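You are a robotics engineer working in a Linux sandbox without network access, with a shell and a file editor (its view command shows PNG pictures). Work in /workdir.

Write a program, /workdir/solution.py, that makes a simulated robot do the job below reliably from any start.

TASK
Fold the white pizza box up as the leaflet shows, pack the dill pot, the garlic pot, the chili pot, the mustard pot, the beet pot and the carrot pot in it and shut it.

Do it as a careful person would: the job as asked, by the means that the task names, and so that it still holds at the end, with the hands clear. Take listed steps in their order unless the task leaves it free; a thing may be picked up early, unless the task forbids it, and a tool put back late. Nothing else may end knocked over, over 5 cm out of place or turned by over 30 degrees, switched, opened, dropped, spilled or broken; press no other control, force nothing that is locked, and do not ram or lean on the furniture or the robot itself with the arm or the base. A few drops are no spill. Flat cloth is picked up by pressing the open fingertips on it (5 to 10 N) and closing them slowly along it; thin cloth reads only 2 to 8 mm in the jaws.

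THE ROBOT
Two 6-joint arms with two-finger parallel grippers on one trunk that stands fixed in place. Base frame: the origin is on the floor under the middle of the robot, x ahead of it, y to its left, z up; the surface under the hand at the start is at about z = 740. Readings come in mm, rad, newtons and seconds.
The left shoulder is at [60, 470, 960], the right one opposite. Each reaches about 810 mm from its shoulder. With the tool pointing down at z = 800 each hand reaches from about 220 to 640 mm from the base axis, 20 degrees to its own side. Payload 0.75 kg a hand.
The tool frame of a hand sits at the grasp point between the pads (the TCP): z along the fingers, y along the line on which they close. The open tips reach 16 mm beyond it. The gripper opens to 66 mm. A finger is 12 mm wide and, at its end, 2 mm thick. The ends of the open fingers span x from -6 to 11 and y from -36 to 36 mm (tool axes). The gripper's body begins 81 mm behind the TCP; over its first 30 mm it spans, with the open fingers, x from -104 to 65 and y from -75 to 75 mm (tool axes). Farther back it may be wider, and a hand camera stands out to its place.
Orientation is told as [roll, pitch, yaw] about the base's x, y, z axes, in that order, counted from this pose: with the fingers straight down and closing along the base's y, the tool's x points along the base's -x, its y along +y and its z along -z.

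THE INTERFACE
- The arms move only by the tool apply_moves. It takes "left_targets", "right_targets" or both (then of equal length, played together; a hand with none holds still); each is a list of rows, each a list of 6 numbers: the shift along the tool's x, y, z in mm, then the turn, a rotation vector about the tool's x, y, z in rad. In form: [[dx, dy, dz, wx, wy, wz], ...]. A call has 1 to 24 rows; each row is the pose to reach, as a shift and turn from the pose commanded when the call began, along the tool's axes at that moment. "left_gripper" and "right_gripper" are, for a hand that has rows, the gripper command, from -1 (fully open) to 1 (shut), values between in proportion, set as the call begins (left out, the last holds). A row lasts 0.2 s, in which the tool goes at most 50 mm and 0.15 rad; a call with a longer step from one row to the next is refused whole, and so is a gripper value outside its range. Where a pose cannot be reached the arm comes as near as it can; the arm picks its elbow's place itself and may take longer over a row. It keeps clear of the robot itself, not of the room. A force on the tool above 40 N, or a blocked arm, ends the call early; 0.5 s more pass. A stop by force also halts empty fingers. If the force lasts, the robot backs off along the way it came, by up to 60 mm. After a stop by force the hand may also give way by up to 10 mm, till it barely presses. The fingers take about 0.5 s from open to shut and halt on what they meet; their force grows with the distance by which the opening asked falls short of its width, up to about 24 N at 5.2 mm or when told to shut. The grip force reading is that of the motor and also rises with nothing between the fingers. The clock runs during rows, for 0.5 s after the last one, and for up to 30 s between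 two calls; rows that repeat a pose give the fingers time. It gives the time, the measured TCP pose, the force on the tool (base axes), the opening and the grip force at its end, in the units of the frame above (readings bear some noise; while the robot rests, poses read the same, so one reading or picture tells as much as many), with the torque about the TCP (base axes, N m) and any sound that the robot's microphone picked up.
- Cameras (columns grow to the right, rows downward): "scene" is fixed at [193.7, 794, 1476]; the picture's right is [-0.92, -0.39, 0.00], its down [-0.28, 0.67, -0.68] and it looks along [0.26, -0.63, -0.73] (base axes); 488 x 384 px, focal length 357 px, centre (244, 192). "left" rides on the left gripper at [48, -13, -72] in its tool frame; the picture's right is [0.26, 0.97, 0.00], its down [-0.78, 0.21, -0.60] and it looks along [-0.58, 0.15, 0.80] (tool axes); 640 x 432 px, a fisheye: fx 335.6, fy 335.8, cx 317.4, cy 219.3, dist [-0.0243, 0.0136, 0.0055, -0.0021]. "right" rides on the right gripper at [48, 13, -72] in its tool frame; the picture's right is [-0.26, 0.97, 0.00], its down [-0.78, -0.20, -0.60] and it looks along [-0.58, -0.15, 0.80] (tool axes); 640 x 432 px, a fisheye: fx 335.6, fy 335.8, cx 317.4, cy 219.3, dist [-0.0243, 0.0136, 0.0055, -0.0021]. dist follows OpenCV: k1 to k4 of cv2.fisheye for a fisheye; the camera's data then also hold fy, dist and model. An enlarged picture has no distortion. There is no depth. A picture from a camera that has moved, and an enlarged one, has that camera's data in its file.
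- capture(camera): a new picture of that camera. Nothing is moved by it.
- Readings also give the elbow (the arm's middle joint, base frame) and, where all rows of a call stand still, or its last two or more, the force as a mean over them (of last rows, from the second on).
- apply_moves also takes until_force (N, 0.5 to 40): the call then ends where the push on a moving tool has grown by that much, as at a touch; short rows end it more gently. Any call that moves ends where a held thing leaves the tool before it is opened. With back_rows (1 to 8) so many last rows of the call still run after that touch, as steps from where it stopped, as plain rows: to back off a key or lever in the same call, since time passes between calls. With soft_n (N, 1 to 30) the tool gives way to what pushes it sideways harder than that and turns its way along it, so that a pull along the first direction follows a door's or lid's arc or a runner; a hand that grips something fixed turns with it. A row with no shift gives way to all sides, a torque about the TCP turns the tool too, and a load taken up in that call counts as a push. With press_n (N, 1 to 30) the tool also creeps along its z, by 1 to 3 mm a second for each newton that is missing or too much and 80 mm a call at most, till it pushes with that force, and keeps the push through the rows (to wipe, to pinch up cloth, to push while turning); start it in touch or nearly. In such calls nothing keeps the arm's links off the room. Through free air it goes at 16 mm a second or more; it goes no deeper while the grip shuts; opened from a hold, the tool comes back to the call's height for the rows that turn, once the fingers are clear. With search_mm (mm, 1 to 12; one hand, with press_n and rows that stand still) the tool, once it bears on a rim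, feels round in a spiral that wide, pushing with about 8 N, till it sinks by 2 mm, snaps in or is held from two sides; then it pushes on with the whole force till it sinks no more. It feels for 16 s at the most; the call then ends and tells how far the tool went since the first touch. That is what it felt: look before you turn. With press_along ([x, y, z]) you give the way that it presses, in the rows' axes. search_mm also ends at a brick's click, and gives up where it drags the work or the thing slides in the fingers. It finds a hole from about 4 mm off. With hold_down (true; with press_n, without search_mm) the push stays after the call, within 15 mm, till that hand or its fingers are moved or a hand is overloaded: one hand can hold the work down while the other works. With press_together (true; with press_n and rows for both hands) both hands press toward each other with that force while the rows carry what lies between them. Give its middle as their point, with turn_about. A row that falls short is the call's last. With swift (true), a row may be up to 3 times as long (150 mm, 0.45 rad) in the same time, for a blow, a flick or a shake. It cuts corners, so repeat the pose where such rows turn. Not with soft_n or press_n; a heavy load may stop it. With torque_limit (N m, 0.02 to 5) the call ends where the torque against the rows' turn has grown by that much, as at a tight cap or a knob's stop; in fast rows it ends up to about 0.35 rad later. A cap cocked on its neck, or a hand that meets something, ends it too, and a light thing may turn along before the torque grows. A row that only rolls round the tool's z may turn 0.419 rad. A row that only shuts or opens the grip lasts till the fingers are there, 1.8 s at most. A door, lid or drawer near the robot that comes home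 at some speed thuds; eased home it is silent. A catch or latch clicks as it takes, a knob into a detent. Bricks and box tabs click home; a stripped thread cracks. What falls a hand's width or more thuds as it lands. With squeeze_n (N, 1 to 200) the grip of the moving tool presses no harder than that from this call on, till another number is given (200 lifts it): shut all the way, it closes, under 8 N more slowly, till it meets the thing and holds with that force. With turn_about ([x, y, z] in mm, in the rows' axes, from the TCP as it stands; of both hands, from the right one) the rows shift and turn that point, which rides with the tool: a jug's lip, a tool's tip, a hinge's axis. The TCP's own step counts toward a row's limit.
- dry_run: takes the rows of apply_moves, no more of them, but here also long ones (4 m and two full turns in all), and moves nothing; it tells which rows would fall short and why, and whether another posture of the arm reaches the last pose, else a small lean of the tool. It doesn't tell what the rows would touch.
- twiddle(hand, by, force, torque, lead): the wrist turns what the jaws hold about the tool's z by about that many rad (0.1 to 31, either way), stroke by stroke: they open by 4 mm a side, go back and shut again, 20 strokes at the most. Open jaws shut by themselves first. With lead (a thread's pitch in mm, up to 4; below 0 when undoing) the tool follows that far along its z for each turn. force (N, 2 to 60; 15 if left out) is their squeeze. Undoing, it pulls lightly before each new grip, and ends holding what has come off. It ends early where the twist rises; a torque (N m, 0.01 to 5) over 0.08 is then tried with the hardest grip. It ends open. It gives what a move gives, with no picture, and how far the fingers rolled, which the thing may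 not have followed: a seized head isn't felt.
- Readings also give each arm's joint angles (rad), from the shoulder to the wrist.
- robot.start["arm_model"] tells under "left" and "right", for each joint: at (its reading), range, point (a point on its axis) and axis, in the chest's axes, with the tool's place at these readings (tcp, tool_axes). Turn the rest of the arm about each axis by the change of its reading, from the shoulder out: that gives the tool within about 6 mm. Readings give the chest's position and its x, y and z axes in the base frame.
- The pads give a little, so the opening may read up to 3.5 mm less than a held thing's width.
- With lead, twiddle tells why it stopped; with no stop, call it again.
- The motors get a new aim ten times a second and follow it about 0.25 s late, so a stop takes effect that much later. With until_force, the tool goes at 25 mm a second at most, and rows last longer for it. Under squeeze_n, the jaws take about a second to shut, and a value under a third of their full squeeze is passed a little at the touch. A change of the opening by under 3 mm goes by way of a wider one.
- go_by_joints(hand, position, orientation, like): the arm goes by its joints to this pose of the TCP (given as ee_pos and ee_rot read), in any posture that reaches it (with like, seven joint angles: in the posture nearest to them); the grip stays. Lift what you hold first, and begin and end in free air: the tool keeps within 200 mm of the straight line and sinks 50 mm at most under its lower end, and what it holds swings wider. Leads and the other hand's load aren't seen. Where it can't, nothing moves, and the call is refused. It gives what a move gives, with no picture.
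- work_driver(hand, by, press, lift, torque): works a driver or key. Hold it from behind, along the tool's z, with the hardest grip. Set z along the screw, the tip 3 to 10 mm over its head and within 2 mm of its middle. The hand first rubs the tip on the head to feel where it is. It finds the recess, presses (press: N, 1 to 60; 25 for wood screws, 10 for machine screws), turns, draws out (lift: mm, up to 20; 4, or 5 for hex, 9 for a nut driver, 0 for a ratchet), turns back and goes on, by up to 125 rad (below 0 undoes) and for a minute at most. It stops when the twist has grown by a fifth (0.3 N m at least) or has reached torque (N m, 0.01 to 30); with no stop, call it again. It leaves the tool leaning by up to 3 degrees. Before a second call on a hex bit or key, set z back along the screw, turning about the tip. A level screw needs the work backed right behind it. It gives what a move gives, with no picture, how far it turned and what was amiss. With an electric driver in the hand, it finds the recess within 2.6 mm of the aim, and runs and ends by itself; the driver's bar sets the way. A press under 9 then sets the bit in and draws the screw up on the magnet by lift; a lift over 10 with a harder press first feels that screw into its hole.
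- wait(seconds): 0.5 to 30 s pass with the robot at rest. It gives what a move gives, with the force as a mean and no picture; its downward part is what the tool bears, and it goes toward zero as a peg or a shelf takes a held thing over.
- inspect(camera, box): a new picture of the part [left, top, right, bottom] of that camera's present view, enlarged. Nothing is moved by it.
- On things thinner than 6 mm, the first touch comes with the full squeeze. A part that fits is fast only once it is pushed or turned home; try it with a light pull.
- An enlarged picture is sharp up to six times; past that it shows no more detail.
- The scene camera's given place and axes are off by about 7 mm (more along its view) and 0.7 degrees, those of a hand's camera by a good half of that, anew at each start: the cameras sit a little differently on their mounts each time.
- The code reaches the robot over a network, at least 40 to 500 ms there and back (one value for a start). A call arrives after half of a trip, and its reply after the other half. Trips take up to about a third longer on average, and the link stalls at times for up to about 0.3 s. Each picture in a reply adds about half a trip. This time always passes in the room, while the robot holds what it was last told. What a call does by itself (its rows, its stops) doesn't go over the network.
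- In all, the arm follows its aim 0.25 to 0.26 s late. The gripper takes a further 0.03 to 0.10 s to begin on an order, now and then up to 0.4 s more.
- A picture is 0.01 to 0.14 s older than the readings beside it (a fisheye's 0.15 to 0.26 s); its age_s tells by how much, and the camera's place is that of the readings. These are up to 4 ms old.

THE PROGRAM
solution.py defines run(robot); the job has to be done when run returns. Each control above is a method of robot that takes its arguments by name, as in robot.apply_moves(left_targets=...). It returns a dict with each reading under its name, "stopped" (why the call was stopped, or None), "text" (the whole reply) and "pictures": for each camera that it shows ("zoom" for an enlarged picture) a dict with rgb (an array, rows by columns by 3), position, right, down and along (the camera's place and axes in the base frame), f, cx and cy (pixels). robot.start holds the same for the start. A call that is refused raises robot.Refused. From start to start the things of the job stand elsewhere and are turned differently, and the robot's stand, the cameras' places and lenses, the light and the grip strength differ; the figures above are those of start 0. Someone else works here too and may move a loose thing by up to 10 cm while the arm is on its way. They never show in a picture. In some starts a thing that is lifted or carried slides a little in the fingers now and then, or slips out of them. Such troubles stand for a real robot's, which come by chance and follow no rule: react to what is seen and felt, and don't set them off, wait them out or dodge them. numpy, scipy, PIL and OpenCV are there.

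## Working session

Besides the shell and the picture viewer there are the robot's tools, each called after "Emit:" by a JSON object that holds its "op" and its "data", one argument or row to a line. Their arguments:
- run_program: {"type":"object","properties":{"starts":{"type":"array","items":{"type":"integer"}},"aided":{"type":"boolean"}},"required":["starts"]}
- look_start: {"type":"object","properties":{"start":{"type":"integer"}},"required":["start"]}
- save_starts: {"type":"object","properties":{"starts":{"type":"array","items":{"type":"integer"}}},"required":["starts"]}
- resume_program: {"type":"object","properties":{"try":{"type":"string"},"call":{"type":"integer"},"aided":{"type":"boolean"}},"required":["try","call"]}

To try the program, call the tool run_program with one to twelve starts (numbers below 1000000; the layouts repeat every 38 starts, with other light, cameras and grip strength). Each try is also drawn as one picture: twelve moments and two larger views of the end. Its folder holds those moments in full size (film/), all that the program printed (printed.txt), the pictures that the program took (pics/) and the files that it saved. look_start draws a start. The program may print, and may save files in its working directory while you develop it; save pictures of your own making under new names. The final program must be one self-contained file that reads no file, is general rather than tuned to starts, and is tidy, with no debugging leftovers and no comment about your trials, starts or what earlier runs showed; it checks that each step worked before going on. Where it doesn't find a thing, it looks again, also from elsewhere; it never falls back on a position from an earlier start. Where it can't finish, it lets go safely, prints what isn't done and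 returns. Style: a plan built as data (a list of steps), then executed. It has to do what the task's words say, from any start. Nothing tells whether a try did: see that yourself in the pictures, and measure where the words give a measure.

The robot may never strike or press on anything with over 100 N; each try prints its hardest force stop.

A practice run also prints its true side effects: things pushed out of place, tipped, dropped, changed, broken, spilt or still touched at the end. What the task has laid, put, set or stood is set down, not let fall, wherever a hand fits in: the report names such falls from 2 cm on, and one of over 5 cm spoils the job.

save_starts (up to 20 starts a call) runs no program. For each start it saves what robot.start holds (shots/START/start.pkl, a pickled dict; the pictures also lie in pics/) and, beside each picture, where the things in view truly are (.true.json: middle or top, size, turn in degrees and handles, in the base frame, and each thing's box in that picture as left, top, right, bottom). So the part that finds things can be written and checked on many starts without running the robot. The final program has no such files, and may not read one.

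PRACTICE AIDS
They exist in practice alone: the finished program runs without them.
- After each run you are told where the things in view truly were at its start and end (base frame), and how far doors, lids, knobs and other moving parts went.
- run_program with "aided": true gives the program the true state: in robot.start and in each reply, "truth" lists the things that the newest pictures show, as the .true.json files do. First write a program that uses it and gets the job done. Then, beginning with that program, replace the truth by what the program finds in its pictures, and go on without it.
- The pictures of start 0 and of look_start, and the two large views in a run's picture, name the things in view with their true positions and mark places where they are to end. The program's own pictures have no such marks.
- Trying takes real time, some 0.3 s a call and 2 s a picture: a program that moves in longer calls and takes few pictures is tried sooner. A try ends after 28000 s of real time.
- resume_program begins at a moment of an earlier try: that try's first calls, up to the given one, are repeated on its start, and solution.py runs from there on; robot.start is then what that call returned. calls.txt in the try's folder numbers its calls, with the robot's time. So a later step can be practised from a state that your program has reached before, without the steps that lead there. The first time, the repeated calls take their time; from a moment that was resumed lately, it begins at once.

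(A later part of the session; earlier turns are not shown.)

Emit:
{"op": "run_program", "data": {
  "starts": [0,1,6,9,10,11,14,16,18,19,23,26],
  "aided": true
}}

```text
start 0: the program ran to its end; ended at 3069 s after 1744 calls; force stops 1, the hardest at 40 N; side effects: none; picture: runs/058_start0/film.png
truly, at the start (base frame, mm): white pizza box middle [423.0, 197.0, 741.0], turned 7.0 degrees; dill pot middle [425.0, -51.0, 752.0], turned 105.0 degrees; white pizza box inside top [423.0, 199.0, 743.0], turned 7.0 degrees; garlic pot middle [358.0, -179.0, 752.0], turned -7.0 degrees; chili pot middle [356.0, -94.0, 752.0], turned -106.0 degrees; mustard pot middle [282.0, 0.0, 752.0], turned 179.0 degrees; beet pot middle [525.0, -37.0, 752.0], turned -109.0 degrees; carrot pot middle [501.0, -117.0, 752.0], turned -89.0 degrees; white pizza box left side middle [313.0, 184.0, 741.0], turned to 0.0 degrees (shut 90.0, open 0.0); white pizza box left front ear middle [328.0, 67.0, 741.0], turned to -0.0 degrees (shut 90.0, open 0.0); white pizza box front wall middle [437.0, 82.0, 741.0], turned to -0.0 degrees (shut 90.0, open 0.0); white pizza box wall top middle [441.0, 55.0, 741.0], turned to -0.0 degrees (shut 90.0, open 0.0); white pizza box inner wall middle [444.0, 28.0, 741.0], turned to 0.0 degrees (shut 90.0, open 0.0); white pizza box left back ear middle [299.0, 298.0, 741.0], turned to 0.0 degrees (shut 90.0, open 0.0); white pizza box back wall middle [409.0, 312.0, 741.0], turned to -0.0 degrees (shut 90.0, open 0.0); white pizza box right side middle [533.0, 211.0, 741.0], turned to 0.0 degrees (shut 90.0, open 0.0)
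truly, at the end (base frame, mm): white pizza box middle [411.0, 212.0, 741.0], turned -5.0 degrees; white pizza box inside top [411.0, 214.0, 743.0], turned -5.0 degrees; wiper cage middle [340.0, -290.0, 768.0], turned -70.0 degrees; white pizza box left back ear middle [360.0, 306.0, 766.0], turned to 89.4 degrees (shut 90.0, open 0.0); white pizza box lid middle [412.0, 219.0, 787.0], turned to 94.4 degrees (shut 90.0, open 0.0); white pizza box back wall middle [420.0, 305.0, 766.0], turned to 87.5 degrees (shut 90.0, open 0.0); white pizza box left lid wing middle [330.0, 224.0, 768.0], turned to 91.3 degrees (shut 90.0, open 0.0); cone sieve middle [330.0, -415.0, 769.0], turned -90.0 degrees; white pizza box left side middle [325.0, 220.0, 766.0], turned to 89.6 degrees (shut 90.0, open 0.0); spouted bowl middle [499.0, -360.0, 773.0], turned -90.0 degrees; white pizza box wall top middle [403.0, 124.0, 790.0], turned to 80.4 degrees (shut 90.0, open 0.0); white pizza box right side middle [497.0, 204.0, 766.0], turned to 89.6 degrees (shut 90.0, open 0.0); white pizza box inner wall middle [403.0, 128.0, 767.0], turned to 98.6 degrees (shut 90.0, open 0.0); white pizza box front wall middle [402.0, 121.0, 766.0], turned to 89.5 degrees (shut 90.0, open 0.0); orange seal ring middle [300.0, -513.0, 744.0], turned -90.0 degrees; strainer stand middle [460.0, -575.0, 793.0], turned -90.0 degrees
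truly, parts that move: white pizza box left side turns from 90 (shut) to 0 (open) degrees: 0 at the start, 0 to 139.9 on the way, 89.6 at the end; white pizza box left front ear turns from 90 (shut) to 0 (open) degrees: -0 at the start, -11.3 to 130.9 on the way, 90.5 at the end; white pizza box front wall turns from 90 (shut) to 0 (open) degrees: -0 at the start, -0.3 to 92.9 on the way, 89.5 at the end; white pizza box wall top turns from 90 (shut) to 0 (open) degrees: -0 at the start, -1 to 83.7 on the way, 80.4 at the end; white pizza box inner wall turns from 90 (shut) to 0 (open) degrees: 0 at the start, -0.1 to 143.8 on the way, 98.6 at the end; white pizza box left back ear turns from 90 (shut) to 0 (open) degrees: 0 at the start, -11.2 to 149.1 on the way, 89.4 at the end; white pizza box back wall turns from 90 (shut) to 0 (open) degrees: -0 at the start, -0.5 to 87.5 on the way, 87.5 at the end; white pizza box right side turns from 90 (shut) to 0 (open) degrees: 0 at the start, 0 to 139.8 on the way, 89.6 at the end
Trouble (move pots out of the way): the right hand cannot reach there
Trouble (roll the inner wall over until its tabs click): the inner wall is not in the fingers
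The box is folded, packed and shut.

start 1: the program ran to its end; ended at 2995 s after 1822 calls; force stops 7, the hardest at 40 N; side effects: none; picture: runs/058_start1/film.png
truly, at the start (base frame, mm): white pizza box middle [365.0, 83.0, 741.0], turned -9.0 degrees; dill pot middle [380.0, -170.0, 752.0], turned -157.0 degrees; white pizza box inside top [365.0, 84.0, 743.0], turned -9.0 degrees; garlic pot middle [344.0, -246.0, 752.0], turned 35.0 degrees; chili pot middle [504.0, -217.0, 752.0], turned -103.0 degrees; mustard pot middle [599.0, -216.0, 752.0], turned 95.0 degrees; beet pot middle [533.0, -145.0, 752.0], turned 32.0 degrees; carrot pot middle [569.0, -303.0, 752.0], turned -164.0 degrees; white pizza box front wall middle [347.0, -32.0, 741.0], turned to -0.0 degrees (shut 90.0, open 0.0); white pizza box wall top middle [343.0, -59.0, 741.0], turned to -0.0 degrees (shut 90.0, open 0.0); white pizza box inner wall middle [339.0, -85.0, 741.0], turned to 0.0 degrees (shut 90.0, open 0.0); white pizza box left front ear middle [238.0, -17.0, 741.0], turned to -0.0 degrees (shut 90.0, open 0.0); white pizza box right front ear middle [456.0, -50.0, 741.0], turned to -0.0 degrees (shut 90.0, open 0.0); white pizza box left side middle [255.0, 99.0, 741.0], turned to 0.0 degrees (shut 90.0, open 0.0); white pizza box right side middle [474.0, 66.0, 741.0], turned to 0.0 degrees (shut 90.0, open 0.0); wiper cage middle [340.0, -390.0, 768.0], turned -70.0 degrees
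truly, at the end (base frame, mm): white pizza box middle [408.0, 201.0, 741.0], turned -4.0 degrees; white pizza box inside top [408.0, 203.0, 743.0], turned -4.0 degrees; wiper cage middle [340.0, -390.0, 768.0], turned -70.0 degrees; white pizza box back wall middle [415.0, 293.0, 766.0], turned to 87.5 degrees (shut 90.0, open 0.0); white pizza box lid middle [408.0, 208.0, 786.0], turned to 94.6 degrees (shut 90.0, open 0.0); white pizza box left lid wing middle [327.0, 212.0, 767.0], turned to 91.8 degrees (shut 90.0, open 0.0); white pizza box left side middle [321.0, 208.0, 766.0], turned to 89.6 degrees (shut 90.0, open 0.0); white pizza box wall top middle [401.0, 113.0, 790.0], turned to 77.0 degrees (shut 90.0, open 0.0); cone sieve middle [330.0, -515.0, 769.0], turned -90.0 degrees; white pizza box right side middle [494.0, 194.0, 766.0], turned to 89.6 degrees (shut 90.0, open 0.0); white pizza box inner wall middle [401.0, 117.0, 767.0], turned to 101.9 degrees (shut 90.0, open 0.0); white pizza box lid flap middle [402.0, 121.0, 763.0], turned to 85.1 degrees (shut 90.0, open 0.0); white pizza box front wall middle [401.0, 110.0, 766.0], turned to 89.6 degrees (shut 90.0, open 0.0); spouted bowl middle [499.0, -460.0, 773.0], turned -90.0 degrees; flat lid middle [312.0, 586.0, 764.0], turned -87.0 degrees; flat lid middle [394.0, 589.0, 764.0], turned -87.0 degrees
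truly, parts that move: white pizza box front wall turns from 90 (shut) to 0 (open) degrees: -0 at the start, -0.3 to 95.3 on the way, 89.6 at the end; white pizza box wall top turns from 90 (shut) to 0 (open) degrees: -0 at the start, -1.2 to 80.4 on the way, 77 at the end; white pizza box inner wall turns from 90 (shut) to 0 (open) degrees: 0 at the start, -0.1 to 139 on the way, 101.9 at the end; white pizza box left front ear turns from 90 (shut) to 0 (open) degrees: -0 at the start, -18 to 134.8 on the way, 89.6 at the end; white pizza box right front ear turns from 90 (shut) to 0 (open) degrees: -0 at the start, -13.4 to 136.3 on the way, 89.6 at the end; white pizza box left side turns from 90 (shut) to 0 (open) degrees: 0 at the start, 0 to 142.5 on the way, 89.6 at the end; white pizza box right side turns from 90 (shut) to 0 (open) degrees: 0 at the start, 0 to 140.9 on the way, 89.6 at the end; white pizza box left back ear turns from 90 (shut) to 0 (open) degrees: 0 at the start, -18 to 149.8 on the way, 89.4 at the end
Trouble (roll the inner wall over until its tabs click): the robot is in its own way
The right hand is not clear: the robot is in its own way
Trouble (fold up the right lid wing): the left hand met something
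Trouble (shut the lid): the box cannot be made out
The box is folded, packed and shut.

start 6: the program ran to its end; ended at 3300 s after 1763 calls; force stops 3, the hardest at 40 N; side effects: none; picture: runs/058_start6/film.png
truly, at the start (base frame, mm): white pizza box middle [400.0, 231.0, 741.0], turned 30.0 degrees; dill pot middle [326.0, -113.0, 752.0], turned -95.0 degrees; white pizza box inside top [399.0, 232.0, 743.0], turned 30.0 degrees; garlic pot middle [366.0, -3.0, 752.0], turned -114.0 degrees; chili pot middle [421.0, -131.0, 752.0], turned -146.0 degrees; mustard pot middle [527.0, 6.0, 752.0], turned -108.0 degrees; beet pot middle [544.0, -201.0, 752.0], turned -130.0 degrees; carrot pot middle [437.0, -33.0, 752.0], turned 167.0 degrees; white pizza box left side middle [304.0, 174.0, 741.0], turned to 0.0 degrees (shut 90.0, open 0.0); white pizza box left front ear middle [364.0, 73.0, 741.0], turned to -0.0 degrees (shut 90.0, open 0.0); wiper cage middle [340.0, -290.0, 768.0], turned -70.0 degrees; white pizza box back wall middle [341.0, 330.0, 741.0], turned to -0.0 degrees (shut 90.0, open 0.0); white pizza box front wall middle [458.0, 131.0, 741.0], turned to -0.0 degrees (shut 90.0, open 0.0); white pizza box left back ear middle [246.0, 274.0, 741.0], turned to 0.0 degrees (shut 90.0, open 0.0); white pizza box right side middle [495.0, 287.0, 741.0], turned to 0.0 degrees (shut 90.0, open 0.0); white pizza box wall top middle [472.0, 107.0, 741.0], turned to -0.0 degrees (shut 90.0, open 0.0)
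truly, at the end (base frame, mm): white pizza box middle [424.0, 211.0, 741.0], turned -2.0 degrees; white pizza box inside top [424.0, 213.0, 743.0], turned -2.0 degrees; wiper cage middle [340.0, -290.0, 768.0], turned -70.0 degrees; white pizza box left back ear middle [367.0, 302.0, 766.0], turned to 89.4 degrees (shut 90.0, open 0.0); white pizza box back wall middle [427.0, 304.0, 766.0], turned to 87.5 degrees (shut 90.0, open 0.0); white pizza box lid middle [424.0, 218.0, 786.0], turned to 94.7 degrees (shut 90.0, open 0.0); cone sieve middle [330.0, -415.0, 769.0], turned -90.0 degrees; white pizza box left lid wing middle [343.0, 218.0, 767.0], turned to 93.0 degrees (shut 90.0, open 0.0); white pizza box left side middle [337.0, 214.0, 766.0], turned to 89.7 degrees (shut 90.0, open 0.0); spouted bowl middle [499.0, -360.0, 773.0], turned -90.0 degrees; white pizza box wall top middle [421.0, 123.0, 790.0], turned to 77.3 degrees (shut 90.0, open 0.0); white pizza box right side middle [511.0, 208.0, 766.0], turned to 89.6 degrees (shut 90.0, open 0.0); white pizza box inner wall middle [421.0, 126.0, 767.0], turned to 101.7 degrees (shut 90.0, open 0.0); white pizza box lid flap middle [421.0, 131.0, 763.0], turned to 85.1 degrees (shut 90.0, open 0.0); white pizza box front wall middle [421.0, 119.0, 766.0], turned to 89.6 degrees (shut 90.0, open 0.0); orange seal ring middle [300.0, -513.0, 744.0], turned -90.0 degrees
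truly, parts that move: white pizza box left side turns from 90 (shut) to 0 (open) degrees: 0 at the start, 0 to 143.3 on the way, 89.7 at the end; white pizza box left front ear turns from 90 (shut) to 0 (open) degrees: -0 at the start, -20.3 to 131.6 on the way, 90 at the end; white pizza box back wall turns from 90 (shut) to 0 (open) degrees: -0 at the start, -0.6 to 87.5 on the way, 87.5 at the end; white pizza box front wall turns from 90 (shut) to 0 (open) degrees: -0 at the start, -2.7 to 95.2 on the way, 89.6 at the end; white pizza box left back ear turns from 90 (shut) to 0 (open) degrees: 0 at the start, -20.2 to 148.7 on the way, 89.4 at the end; white pizza box right side turns from 90 (shut) to 0 (open) degrees: 0 at the start, 0 to 138.7 on the way, 89.6 at the end; white pizza box wall top turns from 90 (shut) to 0 (open) degrees: -0 at the start, -0.5 to 81.6 on the way, 77.3 at the end; white pizza box lid turns from 90 (shut) to 0 (open) degrees: -0 at the start, -1.4 to 94.7 on the way, 94.7 at the end
Not yet done: roll the inner wall over until its tabs click
Trouble (pack the six pots): the mustard pot has moved out of reach
The right hand is not clear: the right hand cannot reach there
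Trouble (shut the lid): the right hand has missed the box
The box is folded, packed and shut.

start 9: the program ran to its end; ended at 541 s after 269 calls; force stops 0; side effects: none; picture: runs/058_start9/film.png
truly, at the start (base frame, mm): white pizza box middle [453.0, 257.0, 741.0], turned 24.0 degrees; dill pot middle [578.0, -103.0, 752.0], turned -162.0 degrees; white pizza box inside top [452.0, 259.0, 743.0], turned 24.0 degrees; garlic pot middle [274.0, -113.0, 752.0], turned 128.0 degrees; chili pot middle [575.0, -27.0, 752.0], turned 118.0 degrees; mustard pot middle [305.0, 35.0, 752.0], turned -59.0 degrees; beet pot middle [456.0, -42.0, 752.0], turned -48.0 degrees; carrot pot middle [476.0, -160.0, 752.0], turned 92.0 degrees; wiper cage middle [340.0, -240.0, 768.0], turned -70.0 degrees; white pizza box left side middle [351.0, 213.0, 741.0], turned to 0.0 degrees (shut 90.0, open 0.0); white pizza box left front ear middle [398.0, 105.0, 741.0], turned to -0.0 degrees (shut 90.0, open 0.0); cone sieve middle [330.0, -365.0, 769.0], turned -90.0 degrees; spouted bowl middle [499.0, -310.0, 773.0], turned -90.0 degrees; white pizza box left back ear middle [305.0, 318.0, 741.0], turned to 0.0 degrees (shut 90.0, open 0.0); white pizza box front wall middle [499.0, 151.0, 741.0], turned to -0.0 degrees (shut 90.0, open 0.0); white pizza box inner wall middle [521.0, 101.0, 741.0], turned to 0.0 degrees (shut 90.0, open 0.0)
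truly, at the end (base frame, mm): white pizza box middle [453.0, 257.0, 741.0], turned 24.0 degrees; dill pot middle [578.0, -103.0, 752.0], turned -162.0 degrees; white pizza box inside top [452.0, 259.0, 743.0], turned 24.0 degrees; garlic pot middle [274.0, -113.0, 752.0], turned 128.0 degrees; chili pot middle [575.0, -27.0, 752.0], turned 118.0 degrees; mustard pot middle [305.0, 35.0, 752.0], turned -59.0 degrees; beet pot middle [456.0, -42.0, 752.0], turned -48.0 degrees; carrot pot middle [476.0, -160.0, 752.0], turned 92.0 degrees; cone sieve middle [330.0, -365.0, 769.0], turned -90.0 degrees; wiper cage middle [340.0, -240.0, 768.0], turned -70.0 degrees; white pizza box left back ear middle [305.0, 318.0, 741.0], turned to 0.0 degrees (shut 90.0, open 0.0); white pizza box back wall middle [406.0, 363.0, 741.0], turned to -0.0 degrees (shut 90.0, open 0.0); white pizza box left side middle [351.0, 213.0, 741.0], turned to 0.0 degrees (shut 90.0, open 0.0); white pizza box left lid wing middle [269.0, 427.0, 741.0], turned to 0.0 degrees (shut 90.0, open 0.0); spouted bowl middle [499.0, -310.0, 773.0], turned -90.0 degrees; orange seal ring middle [300.0, -463.0, 744.0], turned -90.0 degrees
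truly, parts that move: white pizza box left side turns from 90 (shut) to 0 (open) degrees: 0 at the start, 0 to 0 on the way, 0 at the end; white pizza box left front ear turns from 90 (shut) to 0 (open) degrees: -0 at the start, -0 to -0 on the way, -0 at the end; white pizza box left back ear turns from 90 (shut) to 0 (open) degrees: 0 at the start, 0 to 0 on the way, 0 at the end; white pizza box front wall turns from 90 (shut) to 0 (open) degrees: -0 at the start, -0 to -0 on the way, -0 at the end; white pizza box inner wall turns from 90 (shut) to 0 (open) degrees: 0 at the start, 0 to 0 on the way, 0 at the end; white pizza box back wall turns from 90 (shut) to 0 (open) degrees: -0 at the start, -0 to -0 on the way, -0 at the end; white pizza box right side turns from 90 (shut) to 0 (open) degrees: 0 at the start, 0 to 0 on the way, 0 at the end; white pizza box right back ear turns from 90 (shut) to 0 (open) degrees: 0 at the start, 0 to 0 on the way, 0 at the end
Trouble (move pots out of the way): not found: the garlic pot
Trouble (move pots out of the way): not found: the garlic pot
Trouble (move pots out of the way): not found: the garlic pot
Trouble (move pots out of the way): not found: the garlic pot
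Trouble (move pots out of the way): not found: the garlic pot
Not done: move pots out of the way; fold up one side wall; fold up the other side wall; fold in the right front ear; fold in the left front ear; fold in the right back ear; fold in the left back ear; crease the inner wall; fold up the front wall; roll the inner wall over until its tabs click; fold up the right lid wing; fold up the left lid wing; fold up the lid flap; fold up the back wall and the lid; pack the six pots; shut the lid

start 10: the program ran to its end; ended at 3317 s after 1777 calls; force stops 0; side effects: none; picture: runs/058_start10/film.png
truly, at the start (base frame, mm): white pizza box middle [359.0, 170.0, 741.0], turned -20.0 degrees; dill pot middle [459.0, -260.0, 752.0], turned 154.0 degrees; white pizza box inside top [359.0, 172.0, 743.0], turned -20.0 degrees; garlic pot middle [485.0, -184.0, 752.0], turned 53.0 degrees; chili pot middle [598.0, -263.0, 752.0], turned 88.0 degrees; mustard pot middle [444.0, -101.0, 752.0], turned -92.0 degrees; beet pot middle [318.0, -115.0, 752.0], turned -152.0 degrees; carrot pot middle [386.0, -203.0, 752.0], turned 23.0 degrees; white pizza box front wall middle [319.0, 61.0, 741.0], turned to -0.0 degrees (shut 90.0, open 0.0); white pizza box wall top middle [310.0, 36.0, 741.0], turned to -0.0 degrees (shut 90.0, open 0.0); white pizza box inner wall middle [300.0, 10.0, 741.0], turned to 0.0 degrees (shut 90.0, open 0.0); white pizza box left front ear middle [214.0, 98.0, 741.0], turned to -0.0 degrees (shut 90.0, open 0.0); white pizza box right front ear middle [422.0, 22.0, 741.0], turned to -0.0 degrees (shut 90.0, open 0.0); white pizza box left side middle [255.0, 208.0, 741.0], turned to 0.0 degrees (shut 90.0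, open 0.0); white pizza box right side middle [463.0, 132.0, 741.0], turned to 0.0 degrees (shut 90.0, open 0.0); white pizza box back wall middle [398.0, 279.0, 741.0], turned to -0.0 degrees (shut 90.0, open 0.0)
truly, at the end (base frame, mm): white pizza box middle [322.0, 297.0, 741.0], turned -48.0 degrees; dill pot middle [302.0, 260.0, 755.0], turned -160.0 degrees; white pizza box inside top [324.0, 298.0, 743.0], turned -48.0 degrees; garlic pot middle [339.0, 226.0, 755.0], turned 93.0 degrees; chili pot middle [348.0, 143.0, 752.0], turned -180.0 degrees; mustard pot middle [349.0, 316.0, 755.0], turned -73.0 degrees; beet pot middle [385.0, 280.0, 755.0], turned -136.0 degrees; carrot pot middle [311.0, 354.0, 755.0], turned 56.0 degrees; white pizza box lid flap middle [489.0, 449.0, 923.0], turned to 73.3 degrees (shut 90.0, open 0.0); white pizza box left lid wing middle [393.0, 472.0, 853.0], turned to 90.9 degrees (shut 90.0, open 0.0); white pizza box lid middle [458.0, 420.0, 839.0], turned to 13.5 degrees (shut 90.0, open 0.0); white pizza box right lid wing middle [504.0, 351.0, 853.0], turned to 88.2 degrees (shut 90.0, open 0.0); white pizza box wall top middle [257.0, 237.0, 790.0], turned to 77.7 degrees (shut 90.0, open 0.0); white pizza box left side middle [264.0, 361.0, 766.0], turned to 89.5 degrees (shut 90.0, open 0.0); wiper cage middle [340.0, -390.0, 768.0], turned -70.0 degrees; white pizza box left back ear middle [347.0, 401.0, 766.0], turned to 89.4 degrees (shut 90.0, open 0.0)
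truly, parts that move: white pizza box front wall turns from 90 (shut) to 0 (open) degrees: -0 at the start, -2.9 to 90.6 on the way, 89.5 at the end; white pizza box wall top turns from 90 (shut) to 0 (open) degrees: -0 at the start, -0.6 to 80.5 on the way, 77.7 at the end; white pizza box inner wall turns from 90 (shut) to 0 (open) degrees: 0 at the start, -0.1 to 133 on the way, 101.3 at the end; white pizza box left front ear turns from 90 (shut) to 0 (open) degrees: -0 at the start, -20.4 to 134.6 on the way, 89.6 at the end; white pizza box right front ear turns from 90 (shut) to 0 (open) degrees: -0 at the start, -12.4 to 135.5 on the way, 89.6 at the end; white pizza box left side turns from 90 (shut) to 0 (open) degrees: 0 at the start, 0 to 143.4 on the way, 89.5 at the end; white pizza box right side turns from 90 (shut) to 0 (open) degrees: 0 at the start, 0 to 140.5 on the way, 89.6 at the end; white pizza box back wall turns from 90 (shut) to 0 (open) degrees: -0 at the start, -0.6 to 42.8 on the way, 38.2 at the end
Trouble (move pots out of the way): the mustard pot is not in the fingers
Trouble (pack the six pots): the box cannot be made out
Trouble (pack the six pots): the box cannot be made out
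Trouble (pack the six pots): the box cannot be made out
Trouble (pack the six pots): the box cannot be made out
Trouble (pack the six pots): the box cannot be made out
Trouble (pack the six pots): the box cannot be made out
Trouble (pack the six pots): the box cannot be made out
Trouble (pack the six pots): the box cannot be made out
Not done: pack the six pots; shut the lid

start 11: the program ran to its end; ended at 3358 s after 1768 calls; force stops 1, the hardest at 40 N; side effects: none; picture: runs/058_start11/film.png
truly, at the start (base frame, mm): white pizza box middle [379.0, 112.0, 741.0], turned -3.0 degrees; dill pot middle [406.0, -206.0, 752.0], turned -114.0 degrees; white pizza box inside top [379.0, 114.0, 743.0], turned -3.0 degrees; garlic pot middle [335.0, -279.0, 752.0], turned -87.0 degrees; chili pot middle [409.0, -115.0, 752.0], turned -159.0 degrees; mustard pot middle [610.0, -90.0, 752.0], turned 152.0 degrees; beet pot middle [566.0, -219.0, 752.0], turned 67.0 degrees; carrot pot middle [335.0, -207.0, 752.0], turned 177.0 degrees; white pizza box front wall middle [374.0, -4.0, 741.0], turned to -0.0 degrees (shut 90.0, open 0.0); white pizza box wall top middle [373.0, -31.0, 741.0], turned to -0.0 degrees (shut 90.0, open 0.0); white pizza box left front ear middle [264.0, 0.0, 741.0], turned to -0.0 degrees (shut 90.0, open 0.0); white pizza box inner wall middle [372.0, -58.0, 741.0], turned to 0.0 degrees (shut 90.0, open 0.0); white pizza box left side middle [269.0, 117.0, 741.0], turned to 0.0 degrees (shut 90.0, open 0.0); white pizza box right front ear middle [484.0, -10.0, 741.0], turned to -0.0 degrees (shut 90.0, open 0.0); wiper cage middle [340.0, -390.0, 768.0], turned -70.0 degrees; white pizza box right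 side middle [490.0, 107.0, 741.0], turned to 0.0 degrees (shut 90.0, open 0.0)
truly, at the end (base frame, mm): white pizza box middle [403.0, 203.0, 741.0], turned -6.0 degrees; white pizza box inside top [403.0, 205.0, 743.0], turned -6.0 degrees; white pizza box left back ear middle [353.0, 297.0, 766.0], turned to 89.4 degrees (shut 90.0, open 0.0); wiper cage middle [340.0, -390.0, 768.0], turned -70.0 degrees; white pizza box lid middle [404.0, 210.0, 786.0], turned to 94.5 degrees (shut 90.0, open 0.0); white pizza box back wall middle [413.0, 295.0, 766.0], turned to 87.6 degrees (shut 90.0, open 0.0); white pizza box left lid wing middle [322.0, 216.0, 767.0], turned to 89.9 degrees (shut 90.0, open 0.0); white pizza box left side middle [317.0, 212.0, 766.0], turned to 89.6 degrees (shut 90.0, open 0.0); white pizza box wall top middle [394.0, 115.0, 790.0], turned to 80.8 degrees (shut 90.0, open 0.0); cone sieve middle [330.0, -515.0, 769.0], turned -90.0 degrees; white pizza box right side middle [489.0, 194.0, 766.0], turned to 89.6 degrees (shut 90.0, open 0.0); white pizza box inner wall middle [394.0, 119.0, 767.0], turned to 98.3 degrees (shut 90.0, open 0.0); white pizza box front wall middle [393.0, 112.0, 766.0], turned to 89.5 degrees (shut 90.0, open 0.0); spouted bowl middle [499.0, -460.0, 773.0], turned -90.0 degrees; flat lid middle [309.0, 582.0, 764.0], turned -88.0 degrees; flat lid middle [393.0, 584.0, 764.0], turned -89.0 degrees
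truly, parts that move: white pizza box front wall turns from 90 (shut) to 0 (open) degrees: -0 at the start, -0.3 to 90.6 on the way, 89.5 at the end; white pizza box wall top turns from 90 (shut) to 0 (open) degrees: -0 at the start, -0.6 to 84 on the way, 80.8 at the end; white pizza box left front ear turns from 90 (shut) to 0 (open) degrees: -0 at the start, -17.2 to 135.9 on the way, 89.6 at the end; white pizza box inner wall turns from 90 (shut) to 0 (open) degrees: 0 at the start, -0.1 to 140.2 on the way, 98.3 at the end; white pizza box left side turns from 90 (shut) to 0 (open) degrees: 0 at the start, 0 to 142.2 on the way, 89.6 at the end; white pizza box right front ear turns from 90 (shut) to 0 (open) degrees: -0 at the start, -9.3 to 137 on the way, 89.6 at the end; white pizza box right side turns from 90 (shut) to 0 (open) degrees: 0 at the start, 0 to 139 on the way, 89.6 at the end; white pizza box left back ear turns from 90 (shut) to 0 (open) degrees: 0 at the start, -17.1 to 149.3 on the way, 89.4 at the end
Trouble (pack the six pots): the chili pot is not in the fingers
Trouble (shut the lid): the box cannot be made out
The box is folded, packed and shut.

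start 14: the program ran to its end; ended at 630 s after 279 calls; force stops 0; side effects: none; picture: runs/058_start14/film.png
truly, at the start (base frame, mm): white pizza box middle [450.0, 65.0, 741.0], turned 10.0 degrees; dill pot middle [430.0, -200.0, 752.0], turned 166.0 degrees; white pizza box inside top [450.0, 66.0, 743.0], turned 10.0 degrees; garlic pot middle [287.0, -143.0, 752.0], turned 102.0 degrees; chili pot middle [277.0, -63.0, 752.0], turned -139.0 degrees; mustard pot middle [598.0, -139.0, 752.0], turned 112.0 degrees; beet pot middle [459.0, -267.0, 752.0], turned -1.0 degrees; carrot pot middle [613.0, -266.0, 752.0], turned 88.0 degrees; white pizza box left side middle [341.0, 45.0, 741.0], turned to 0.0 degrees (shut 90.0, open 0.0); white pizza box left front ear middle [362.0, -70.0, 741.0], turned to -0.0 degrees (shut 90.0, open 0.0); white pizza box front wall middle [470.0, -49.0, 741.0], turned to -0.0 degrees (shut 90.0, open 0.0); white pizza box left back ear middle [321.0, 159.0, 741.0], turned to 0.0 degrees (shut 90.0, open 0.0); white pizza box wall top middle [475.0, -76.0, 741.0], turned to -0.0 degrees (shut 90.0, open 0.0); wiper cage middle [340.0, -340.0, 768.0], turned -70.0 degrees; white pizza box inner wall middle [480.0, -103.0, 741.0], turned to 0.0 degrees (shut 90.0, open 0.0); white pizza box back wall middle [430.0, 179.0, 741.0], turned to -0.0 degrees (shut 90.0, open 0.0)
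truly, at the end (base frame, mm): white pizza box middle [450.0, 65.0, 741.0], turned 10.0 degrees; dill pot middle [430.0, -200.0, 752.0], turned 166.0 degrees; white pizza box inside top [450.0, 66.0, 743.0], turned 10.0 degrees; garlic pot middle [287.0, -143.0, 752.0], turned 102.0 degrees; chili pot middle [277.0, -63.0, 752.0], turned -139.0 degrees; mustard pot middle [598.0, -139.0, 752.0], turned 112.0 degrees; beet pot middle [459.0, -267.0, 752.0], turned -1.0 degrees; carrot pot middle [613.0, -266.0, 752.0], turned 88.0 degrees; wiper cage middle [340.0, -340.0, 768.0], turned -70.0 degrees; white pizza box left lid wing middle [311.0, 273.0, 741.0], turned to 0.0 degrees (shut 90.0, open 0.0); cone sieve middle [330.0, -465.0, 769.0], turned -90.0 degrees; white pizza box lid middle [410.0, 288.0, 741.0], turned to 0.0 degrees (shut 90.0, open 0.0); white pizza box lid flap middle [392.0, 392.0, 741.0], turned to 0.0 degrees (shut 90.0, open 0.0); white pizza box left back ear middle [321.0, 159.0, 741.0], turned to 0.0 degrees (shut 90.0, open 0.0); spouted bowl middle [499.0, -410.0, 773.0], turned -90.0 degrees; white pizza box back wall middle [430.0, 179.0, 741.0], turned to -0.0 degrees (shut 90.0, open 0.0)
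truly, parts that move: white pizza box left side turns from 90 (shut) to 0 (open) degrees: 0 at the start, 0 to 0 on the way, 0 at the end; white pizza box left front ear turns from 90 (shut) to 0 (open) degrees: -0 at the start, -0 to -0 on the way, -0 at the end; white pizza box front wall turns from 90 (shut) to 0 (open) degrees: -0 at the start, -0 to -0 on the way, -0 at the end; white pizza box left back ear turns from 90 (shut) to 0 (open) degrees: 0 at the start, 0 to 0 on the way, 0 at the end; white pizza box wall top turns from 90 (shut) to 0 (open) degrees: -0 at the start, -0 to -0 on the way, -0 at the end; white pizza box inner wall turns from 90 (shut) to 0 (open) degrees: 0 at the start, 0 to 0 on the way, 0 at the end; white pizza box back wall turns from 90 (shut) to 0 (open) degrees: -0 at the start, -0 to -0 on the way, -0 at the end; white pizza box right side turns from 90 (shut) to 0 (open) degrees: 0 at the start, 0 to 0 on the way, 0 at the end
Trouble (move pots out of the way): not found: the garlic pot
Trouble (move pots out of the way): not found: the garlic pot
Trouble (move pots out of the way): not found: the garlic pot
Trouble (move pots out of the way): not found: the garlic pot
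Trouble (move pots out of the way): not found: the garlic pot
Not done: move pots out of the way; fold up one side wall; fold up the other side wall; fold in the right front ear; fold in the left front ear; fold in the right back ear; fold in the left back ear; crease the inner wall; fold up the front wall; roll the inner wall over until its tabs click; fold up the right lid wing; fold up the left lid wing; fold up the lid flap; fold up the back wall and the lid; pack the six pots; shut the lid

start 16: the program ran to its end; ended at 3041 s after 1839 calls; force stops 6, the hardest at 40 N; side effects: none; picture: runs/058_start16/film.png
truly, at the start (base frame, mm): white pizza box middle [429.0, 230.0, 741.0], turned 14.0 degrees; dill pot middle [282.0, -14.0, 752.0], turned 158.0 degrees; white pizza box inside top [429.0, 232.0, 743.0], turned 14.0 degrees; garlic pot middle [367.0, -178.0, 752.0], turned -29.0 degrees; chili pot middle [540.0, 0.0, 752.0], turned 104.0 degrees; mustard pot middle [532.0, -131.0, 752.0], turned 147.0 degrees; beet pot middle [507.0, -228.0, 752.0], turned -178.0 degrees; carrot pot middle [376.0, -71.0, 752.0], turned 127.0 degrees; white pizza box left side middle [322.0, 203.0, 741.0], turned to 0.0 degrees (shut 90.0, open 0.0); white pizza box left front ear middle [351.0, 89.0, 741.0], turned to -0.0 degrees (shut 90.0, open 0.0); white pizza box front wall middle [458.0, 118.0, 741.0], turned to -0.0 degrees (shut 90.0, open 0.0); white pizza box wall top middle [464.0, 91.0, 741.0], turned to -0.0 degrees (shut 90.0, open 0.0); white pizza box left back ear middle [294.0, 315.0, 741.0], turned to 0.0 degrees (shut 90.0, open 0.0); white pizza box inner wall middle [471.0, 65.0, 741.0], turned to 0.0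 degrees (shut 90.0, open 0.0); white pizza box back wall middle [401.0, 342.0, 741.0], turned to -0.0 degrees (shut 90.0, open 0.0); white pizza box right side middle [537.0, 257.0, 741.0], turned to 0.0 degrees (shut 90.0, open 0.0)
truly, at the end (base frame, mm): white pizza box middle [399.0, 202.0, 741.0], turned -3.0 degrees; white pizza box inside top [399.0, 204.0, 743.0], turned -3.0 degrees; wiper cage middle [340.0, -290.0, 768.0], turned -70.0 degrees; white pizza box left back ear middle [345.0, 294.0, 766.0], turned to 89.4 degrees (shut 90.0, open 0.0); white pizza box back wall middle [404.0, 294.0, 766.0], turned to 87.5 degrees (shut 90.0, open 0.0); cone sieve middle [330.0, -415.0, 769.0], turned -90.0 degrees; white pizza box lid middle [399.0, 209.0, 786.0], turned to 94.7 degrees (shut 90.0, open 0.0); white pizza box left lid wing middle [318.0, 211.0, 767.0], turned to 90.9 degrees (shut 90.0, open 0.0); white pizza box left side middle [312.0, 207.0, 766.0], turned to 89.6 degrees (shut 90.0, open 0.0); spouted bowl middle [497.0, -370.0, 773.0], turned -91.0 degrees; white pizza box wall top middle [394.0, 114.0, 790.0], turned to 77.6 degrees (shut 90.0, open 0.0); white pizza box right lid wing middle [481.0, 202.0, 767.0], turned to 90.0 degrees (shut 90.0, open 0.0); white pizza box right side middle [485.0, 197.0, 766.0], turned to 89.6 degrees (shut 90.0, open 0.0); white pizza box inner wall middle [394.0, 117.0, 767.0], turned to 101.4 degrees (shut 90.0, open 0.0); orange seal ring middle [300.0, -513.0, 744.0], turned -90.0 degrees; white pizza box front wall middle [393.0, 110.0, 766.0], turned to 89.6 degrees (shut 90.0, open 0.0)
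truly, parts that move: white pizza box left side turns from 90 (shut) to 0 (open) degrees: 0 at the start, 0 to 141.4 on the way, 89.6 at the end; white pizza box left front ear turns from 90 (shut) to 0 (open) degrees: -0 at the start, -14.3 to 134.3 on the way, 89.6 at the end; white pizza box front wall turns from 90 (shut) to 0 (open) degrees: -0 at the start, -0.9 to 91.8 on the way, 89.6 at the end; white pizza box wall top turns from 90 (shut) to 0 (open) degrees: -0 at the start, -0.3 to 80.7 on the way, 77.6 at the end; white pizza box left back ear turns from 90 (shut) to 0 (open) degrees: 0 at the start, -14.3 to 150.1 on the way, 89.4 at the end; white pizza box inner wall turns from 90 (shut) to 0 (open) degrees: 0 at the start, -0.1 to 139.7 on the way, 101.4 at the end; white pizza box back wall turns from 90 (shut) to 0 (open) degrees: -0 at the start, -0.5 to 87.5 on the way, 87.5 at the end; white pizza box right side turns from 90 (shut) to 0 (open) degrees: 0 at the start, 0 to 140.3 on the way, 89.6 at the end
Trouble (pack the six pots): the mustard pot is no longer there
Trouble (pack the six pots): the carrot pot is not in the fingers
The box is folded, packed and shut.

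start 18: the program ran to its end; ended at 2983 s after 1775 calls; force stops 3, the hardest at 40 N; side effects: none; picture: runs/058_start18/film.png
truly, at the start (base frame, mm): white pizza box middle [403.0, 110.0, 741.0], turned 30.0 degrees; dill pot middle [389.0, -166.0, 752.0], turned 125.0 degrees; white pizza box inside top [402.0, 111.0, 743.0], turned 30.0 degrees; garlic pot middle [305.0, -173.0, 752.0], turned -116.0 degrees; chili pot middle [609.0, -229.0, 752.0], turned 58.0 degrees; mustard pot middle [513.0, -221.0, 752.0], turned -167.0 degrees; beet pot middle [610.0, -121.0, 752.0], turned 21.0 degrees; carrot pot middle [478.0, -145.0, 752.0], turned 154.0 degrees; wiper cage middle [340.0, -290.0, 768.0], turned -70.0 degrees; white pizza box left side middle [307.0, 54.0, 741.0], turned to 0.0 degrees (shut 90.0, open 0.0); spouted bowl middle [499.0, -360.0, 773.0], turned -90.0 degrees; white pizza box left back ear middle [249.0, 154.0, 741.0], turned to 0.0 degrees (shut 90.0, open 0.0); white pizza box back wall middle [345.0, 210.0, 741.0], turned to -0.0 degrees (shut 90.0, open 0.0); white pizza box left front ear middle [366.0, -48.0, 741.0], turned to -0.0 degrees (shut 90.0, open 0.0); white pizza box front wall middle [461.0, 9.0, 741.0], turned to -0.0 degrees (shut 90.0, open 0.0); white pizza box wall top middle [475.0, -14.0, 741.0], turned to -0.0 degrees (shut 90.0, open 0.0)
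truly, at the end (base frame, mm): white pizza box inside top [411.0, 205.0, 743.0], turned -6.0 degrees; wiper cage middle [340.0, -290.0, 768.0], turned -70.0 degrees; white pizza box lid middle [412.0, 211.0, 786.0], turned to 94.7 degrees (shut 90.0, open 0.0); white pizza box back wall middle [420.0, 296.0, 766.0], turned to 87.5 degrees (shut 90.0, open 0.0); cone sieve middle [330.0, -415.0, 769.0], turned -90.0 degrees; white pizza box left lid wing middle [331.0, 216.0, 767.0], turned to 93.3 degrees (shut 90.0, open 0.0); white pizza box left side middle [325.0, 212.0, 766.0], turned to 89.6 degrees (shut 90.0, open 0.0); spouted bowl middle [498.0, -362.0, 773.0], turned -90.0 degrees; white pizza box wall top middle [402.0, 116.0, 790.0], turned to 79.4 degrees (shut 90.0, open 0.0); white pizza box right side middle [497.0, 195.0, 766.0], turned to 89.6 degrees (shut 90.0, open 0.0); white pizza box inner wall middle [403.0, 119.0, 767.0], turned to 99.6 degrees (shut 90.0, open 0.0); white pizza box front wall middle [402.0, 112.0, 766.0], turned to 89.5 degrees (shut 90.0, open 0.0); orange seal ring middle [300.0, -513.0, 744.0], turned -90.0 degrees; strainer stand middle [460.0, -575.0, 793.0], turned -90.0 degrees; pizza box leaflet middle [709.0, 203.0, 873.0], turned -87.0 degrees; flat lid middle [392.0, 672.0, 764.0], turned -90.0 degrees
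truly, parts that move: white pizza box left side turns from 90 (shut) to 0 (open) degrees: 0 at the start, 0 to 144.1 on the way, 89.6 at the end; white pizza box left back ear turns from 90 (shut) to 0 (open) degrees: 0 at the start, -22.3 to 150.2 on the way, 89.4 at the end; white pizza box back wall turns from 90 (shut) to 0 (open) degrees: -0 at the start, -0.7 to 87.5 on the way, 87.5 at the end; white pizza box left front ear turns from 90 (shut) to 0 (open) degrees: -0 at the start, -22.3 to 128.9 on the way, 89.6 at the end; white pizza box front wall turns from 90 (shut) to 0 (open) degrees: -0 at the start, -0.3 to 93.4 on the way, 89.5 at the end; white pizza box wall top turns from 90 (shut) to 0 (open) degrees: -0 at the start, -0.5 to 82.6 on the way, 79.4 at the end; white pizza box right side turns from 90 (shut) to 0 (open) degrees: 0 at the start, 0 to 140.1 on the way, 89.6 at the end; white pizza box right back ear turns from 90 (shut) to 0 (open) degrees: 0 at the start, -11.5 to 152.8 on the way, 89.7 at the end
Trouble (pack the six pots): the dill pot is not in the fingers
Trouble (shut the lid): the box cannot be made out
The box is folded, packed and shut.

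start 19: the program ran to its end; ended at 3209 s after 1782 calls; force stops 4, the hardest at 46 N; side effects: none; picture: runs/058_start19/film.png
truly, at the start (base frame, mm): white pizza box middle [447.0, 289.0, 741.0], turned 35.0 degrees; dill pot middle [618.0, 116.0, 752.0], turned 42.0 degrees; white pizza box inside top [446.0, 291.0, 743.0], turned 35.0 degrees; garlic pot middle [344.0, -6.0, 752.0], turned -96.0 degrees; chili pot middle [364.0, 68.0, 752.0], turned 9.0 degrees; mustard pot middle [512.0, -117.0, 752.0], turned 126.0 degrees; beet pot middle [274.0, -35.0, 752.0], turned 66.0 degrees; carrot pot middle [579.0, -10.0, 752.0], turned -82.0 degrees; wiper cage middle [340.0, -190.0, 768.0], turned -70.0 degrees; white pizza box back wall middle [380.0, 384.0, 741.0], turned to -0.0 degrees (shut 90.0, open 0.0); white pizza box left back ear middle [290.0, 320.0, 741.0], turned to 0.0 degrees (shut 90.0, open 0.0); white pizza box left side middle [356.0, 226.0, 741.0], turned to 0.0 degrees (shut 90.0, open 0.0); white pizza box right back ear middle [471.0, 447.0, 741.0], turned to 0.0 degrees (shut 90.0, open 0.0); white pizza box right side middle [538.0, 353.0, 741.0], turned to 0.0 degrees (shut 90.0, open 0.0); white pizza box left front ear middle [424.0, 130.0, 741.0], turned to -0.0 degrees (shut 90.0, open 0.0); white pizza box lid middle [317.0, 475.0, 741.0], turned to 0.0 degrees (shut 90.0, open 0.0)
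truly, at the end (base frame, mm): white pizza box inside top [408.0, 205.0, 743.0], turned -6.0 degrees; cone sieve middle [330.0, -315.0, 769.0], turned -90.0 degrees; white pizza box back wall middle [418.0, 295.0, 766.0], turned to 87.6 degrees (shut 90.0, open 0.0); white pizza box lid middle [408.0, 210.0, 786.0], turned to 94.7 degrees (shut 90.0, open 0.0); white pizza box left lid wing middle [327.0, 217.0, 767.0], turned to 92.1 degrees (shut 90.0, open 0.0); white pizza box left side middle [321.0, 213.0, 766.0], turned to 89.7 degrees (shut 90.0, open 0.0); wiper cage middle [340.0, -190.0, 768.0], turned -70.0 degrees; orange seal ring middle [300.0, -413.0, 744.0], turned -90.0 degrees; spouted bowl middle [499.0, -260.0, 773.0], turned -90.0 degrees; white pizza box left front ear middle [341.0, 120.0, 766.0], turned to 85.8 degrees (shut 90.0, open 0.0); strainer stand middle [460.0, -475.0, 793.0], turned -90.0 degrees; white pizza box right side middle [494.0, 194.0, 766.0], turned to 89.6 degrees (shut 90.0, open 0.0); white pizza box inner wall middle [396.0, 97.0, 786.0], turned to 80.7 degrees (shut 90.0, open 0.0); white pizza box wall top middle [393.0, 75.0, 775.0], turned to 42.9 degrees (shut 90.0, open 0.0); white pizza box front wall middle [395.0, 94.0, 757.0], turned to 39.1 degrees (shut 90.0, open 0.0); white pizza box right front ear middle [455.0, 107.0, 766.0], turned to 85.8 degrees (shut 90.0, open 0.0)
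truly, parts that move: white pizza box back wall turns from 90 (shut) to 0 (open) degrees: -0 at the start, -0.7 to 87.6 on the way, 87.6 at the end; white pizza box left back ear turns from 90 (shut) to 0 (open) degrees: 0 at the start, -14.7 to 147.9 on the way, 90.4 at the end; white pizza box left side turns from 90 (shut) to 0 (open) degrees: 0 at the start, 0 to 141.6 on the way, 89.7 at the end; white pizza box right back ear turns from 90 (shut) to 0 (open) degrees: 0 at the start, -6.1 to 153.8 on the way, 90.4 at the end; white pizza box right side turns from 90 (shut) to 0 (open) degrees: 0 at the start, 0 to 137.5 on the way, 89.6 at the end; white pizza box left front ear turns from 90 (shut) to 0 (open) degrees: -0 at the start, -14.8 to 132.9 on the way, 85.8 at the end; white pizza box lid turns from 90 (shut) to 0 (open) degrees: 0 at the start, -1.6 to 94.8 on the way, 94.7 at the end; white pizza box left lid wing turns from 90 (shut) to 0 (open) degrees: 0 at the start, 0 to 155.1 on the way, 92.1 at the end
The box is folded, packed and shut.

start 23: the program ran to its end; ended at 3256 s after 1755 calls; force stops 2, the hardest at 40 N; side effects: none; picture: runs/058_start23/film.png
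truly, at the start (base frame, mm): white pizza box middle [423.0, 140.0, 741.0], turned -11.0 degrees; dill pot middle [322.0, -63.0, 752.0], turned -135.0 degrees; white pizza box inside top [424.0, 142.0, 743.0], turned -11.0 degrees; garlic pot middle [350.0, -148.0, 752.0], turned -88.0 degrees; chili pot middle [380.0, -221.0, 752.0], turned 51.0 degrees; mustard pot middle [459.0, -126.0, 752.0], turned -56.0 degrees; beet pot middle [673.0, -158.0, 752.0], turned 165.0 degrees; carrot pot middle [642.0, -73.0, 752.0], turned 121.0 degrees; wiper cage middle [390.0, -340.0, 768.0], turned -70.0 degrees; white pizza box left side middle [315.0, 162.0, 741.0], turned to 0.0 degrees (shut 90.0, open 0.0); white pizza box left front ear middle [292.0, 47.0, 741.0], turned to -0.0 degrees (shut 90.0, open 0.0); white pizza box front wall middle [401.0, 26.0, 741.0], turned to -0.0 degrees (shut 90.0, open 0.0); white pizza box wall top middle [395.0, 0.0, 741.0], turned to -0.0 degrees (shut 90.0, open 0.0); white pizza box left back ear middle [338.0, 275.0, 741.0], turned to 0.0 degrees (shut 90.0, open 0.0); white pizza box inner wall middle [390.0, -27.0, 741.0], turned to 0.0 degrees (shut 90.0, open 0.0); white pizza box back wall middle [446.0, 254.0, 741.0], turned to -0.0 degrees (shut 90.0, open 0.0)
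truly, at the end (base frame, mm): white pizza box middle [411.0, 210.0, 741.0], turned -5.0 degrees; white pizza box inside top [411.0, 211.0, 743.0], turned -5.0 degrees; wiper cage middle [390.0, -340.0, 768.0], turned -70.0 degrees; white pizza box back wall middle [419.0, 302.0, 766.0], turned to 87.5 degrees (shut 90.0, open 0.0); white pizza box lid middle [412.0, 217.0, 786.0], turned to 94.7 degrees (shut 90.0, open 0.0); white pizza box left lid wing middle [330.0, 221.0, 767.0], turned to 91.9 degrees (shut 90.0, open 0.0); white pizza box left side middle [325.0, 217.0, 766.0], turned to 89.8 degrees (shut 90.0, open 0.0); cone sieve middle [380.0, -465.0, 769.0], turned -90.0 degrees; white pizza box wall top middle [404.0, 121.0, 790.0], turned to 86.5 degrees (shut 90.0, open 0.0); white pizza box right side middle [498.0, 203.0, 766.0], turned to 89.6 degrees (shut 90.0, open 0.0); white pizza box inner wall middle [404.0, 125.0, 766.0], turned to 92.7 degrees (shut 90.0, open 0.0); white pizza box front wall middle [404.0, 118.0, 766.0], turned to 89.4 degrees (shut 90.0, open 0.0); spouted bowl middle [549.0, -410.0, 773.0], turned -90.0 degrees; orange seal ring middle [350.0, -563.0, 744.0], turned -90.0 degrees; flat lid middle [441.0, 627.0, 764.0], turned -91.0 degrees; screw band middle [530.0, 618.0, 747.0], turned -90.0 degrees
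truly, parts that move: white pizza box left side turns from 90 (shut) to 0 (open) degrees: 0 at the start, 0 to 142.8 on the way, 89.8 at the end; white pizza box left front ear turns from 90 (shut) to 0 (open) degrees: -0 at the start, -18.9 to 134.7 on the way, 89.6 at the end; white pizza box front wall turns from 90 (shut) to 0 (open) degrees: -0 at the start, -2.5 to 94.2 on the way, 89.4 at the end; white pizza box wall top turns from 90 (shut) to 0 (open) degrees: -0 at the start, -0.8 to 89.9 on the way, 86.5 at the end; white pizza box left back ear turns from 90 (shut) to 0 (open) degrees: 0 at the start, -18.9 to 147.9 on the way, 89.4 at the end; white pizza box inner wall turns from 90 (shut) to 0 (open) degrees: 0 at the start, -0.1 to 134.3 on the way, 92.7 at the end; white pizza box back wall turns from 90 (shut) to 0 (open) degrees: -0 at the start, -0.6 to 87.5 on the way, 87.5 at the end; white pizza box left lid wing turns from 90 (shut) to 0 (open) degrees: 0 at the start, 0 to 154.8 on the way, 91.9 at the end
Trouble (roll the inner wall over until its tabs click): the inner wall is not in the fingers
Trouble (pack the six pots): the mustard pot is not in the fingers
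Trouble (shut the lid): the box cannot be made out
The box is folded, packed and shut.

start 26: the program ran to its end; ended at 3288 s after 1902 calls; force stops 2, the hardest at 40 N; side effects: none; picture: runs/058_start26/film.png
truly, at the start (base frame, mm): white pizza box middle [407.0, 150.0, 741.0], turned 10.0 degrees; dill pot middle [525.0, -227.0, 752.0], turned -114.0 degrees; white pizza box inside top [406.0, 152.0, 743.0], turned 10.0 degrees; garlic pot middle [634.0, -77.0, 752.0], turned 101.0 degrees; chili pot middle [314.0, -107.0, 752.0], turned 86.0 degrees; mustard pot middle [328.0, -42.0, 752.0], turned 163.0 degrees; beet pot middle [443.0, -162.0, 752.0], turned 65.0 degrees; carrot pot middle [531.0, -130.0, 752.0], turned -83.0 degrees; wiper cage middle [390.0, -340.0, 768.0], turned -70.0 degrees; white pizza box left side middle [298.0, 130.0, 741.0], turned to 0.0 degrees (shut 90.0, open 0.0); white pizza box left front ear middle [319.0, 15.0, 741.0], turned to -0.0 degrees (shut 90.0, open 0.0); white pizza box left back ear middle [277.0, 244.0, 741.0], turned to 0.0 degrees (shut 90.0, open 0.0); white pizza box inner wall middle [437.0, -17.0, 741.0], turned to 0.0 degrees (shut 90.0, open 0.0); cone sieve middle [380.0, -465.0, 769.0], turned -90.0 degrees; white pizza box front wall middle [428.0, 36.0, 741.0], turned to -0.0 degrees (shut 90.0, open 0.0); white pizza box wall top middle [433.0, 9.0, 741.0], turned to -0.0 degrees (shut 90.0, open 0.0)
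truly, at the end (base frame, mm): white pizza box middle [416.0, 196.0, 741.0], turned -7.0 degrees; dill pot middle [360.0, 171.0, 755.0], turned -31.0 degrees; white pizza box inside top [417.0, 198.0, 743.0], turned -7.0 degrees; garlic pot middle [417.0, 161.0, 755.0], turned 147.0 degrees; chili pot middle [475.0, 228.0, 755.0], turned 141.0 degrees; mustard pot middle [423.0, 236.0, 755.0], turned -145.0 degrees; beet pot middle [375.0, 239.0, 755.0], turned 137.0 degrees; carrot pot middle [465.0, 160.0, 755.0], turned -9.0 degrees; white pizza box lid flap middle [444.0, 405.0, 933.0], turned to 72.9 degrees (shut 90.0, open 0.0); white pizza box left lid wing middle [357.0, 367.0, 859.0], turned to 93.1 degrees (shut 90.0, open 0.0); white pizza box lid middle [439.0, 370.0, 846.0], turned to 14.4 degrees (shut 90.0, open 0.0); white pizza box right lid wing middle [519.0, 345.0, 859.0], turned to 87.1 degrees (shut 90.0, open 0.0); white pizza box left back ear middle [368.0, 292.0, 766.0], turned to 88.1 degrees (shut 90.0, open 0.0); wiper cage middle [390.0, -340.0, 768.0], turned -70.0 degrees; white pizza box left side middle [330.0, 207.0, 766.0], turned to 89.2 degrees (shut 90.0, open 0.0); white pizza box back wall middle [430.0, 305.0, 758.0], turned to 42.0 degrees (shut 90.0, open 0.0)
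truly, parts that move: white pizza box left side turns from 90 (shut) to 0 (open) degrees: 0 at the start, 0 to 144.1 on the way, 89.2 at the end; white pizza box left front ear turns from 90 (shut) to 0 (open) degrees: -0 at the start, -22.3 to 136.7 on the way, 89.6 at the end; white pizza box left back ear turns from 90 (shut) to 0 (open) degrees: 0 at the start, -22.3 to 147.5 on the way, 88.1 at the end; white pizza box inner wall turns from 90 (shut) to 0 (open) degrees: 0 at the start, -0.4 to 145.5 on the way, 99 at the end; white pizza box front wall turns from 90 (shut) to 0 (open) degrees: -0 at the start, -0.4 to 97.8 on the way, 89.5 at the end; white pizza box wall top turns from 90 (shut) to 0 (open) degrees: -0 at the start, -0.7 to 82.6 on the way, 80 at the end; white pizza box back wall turns from 90 (shut) to 0 (open) degrees: -0 at the start, -0.6 to 43.1 on the way, 42 at the end; white pizza box right back ear turns from 90 (shut) to 0 (open) degrees: 0 at the start, -6.9 to 152.6 on the way, 87.9 at the end
Trouble (fold up the back wall and the lid): the box cannot be made out
Trouble (shut the lid): the box cannot be made out
Trouble (shut the lid): the box cannot be made out
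Trouble (shut the lid): the box cannot be made out
Trouble (shut the lid): the box cannot be made out
Not done: shut the lid
```

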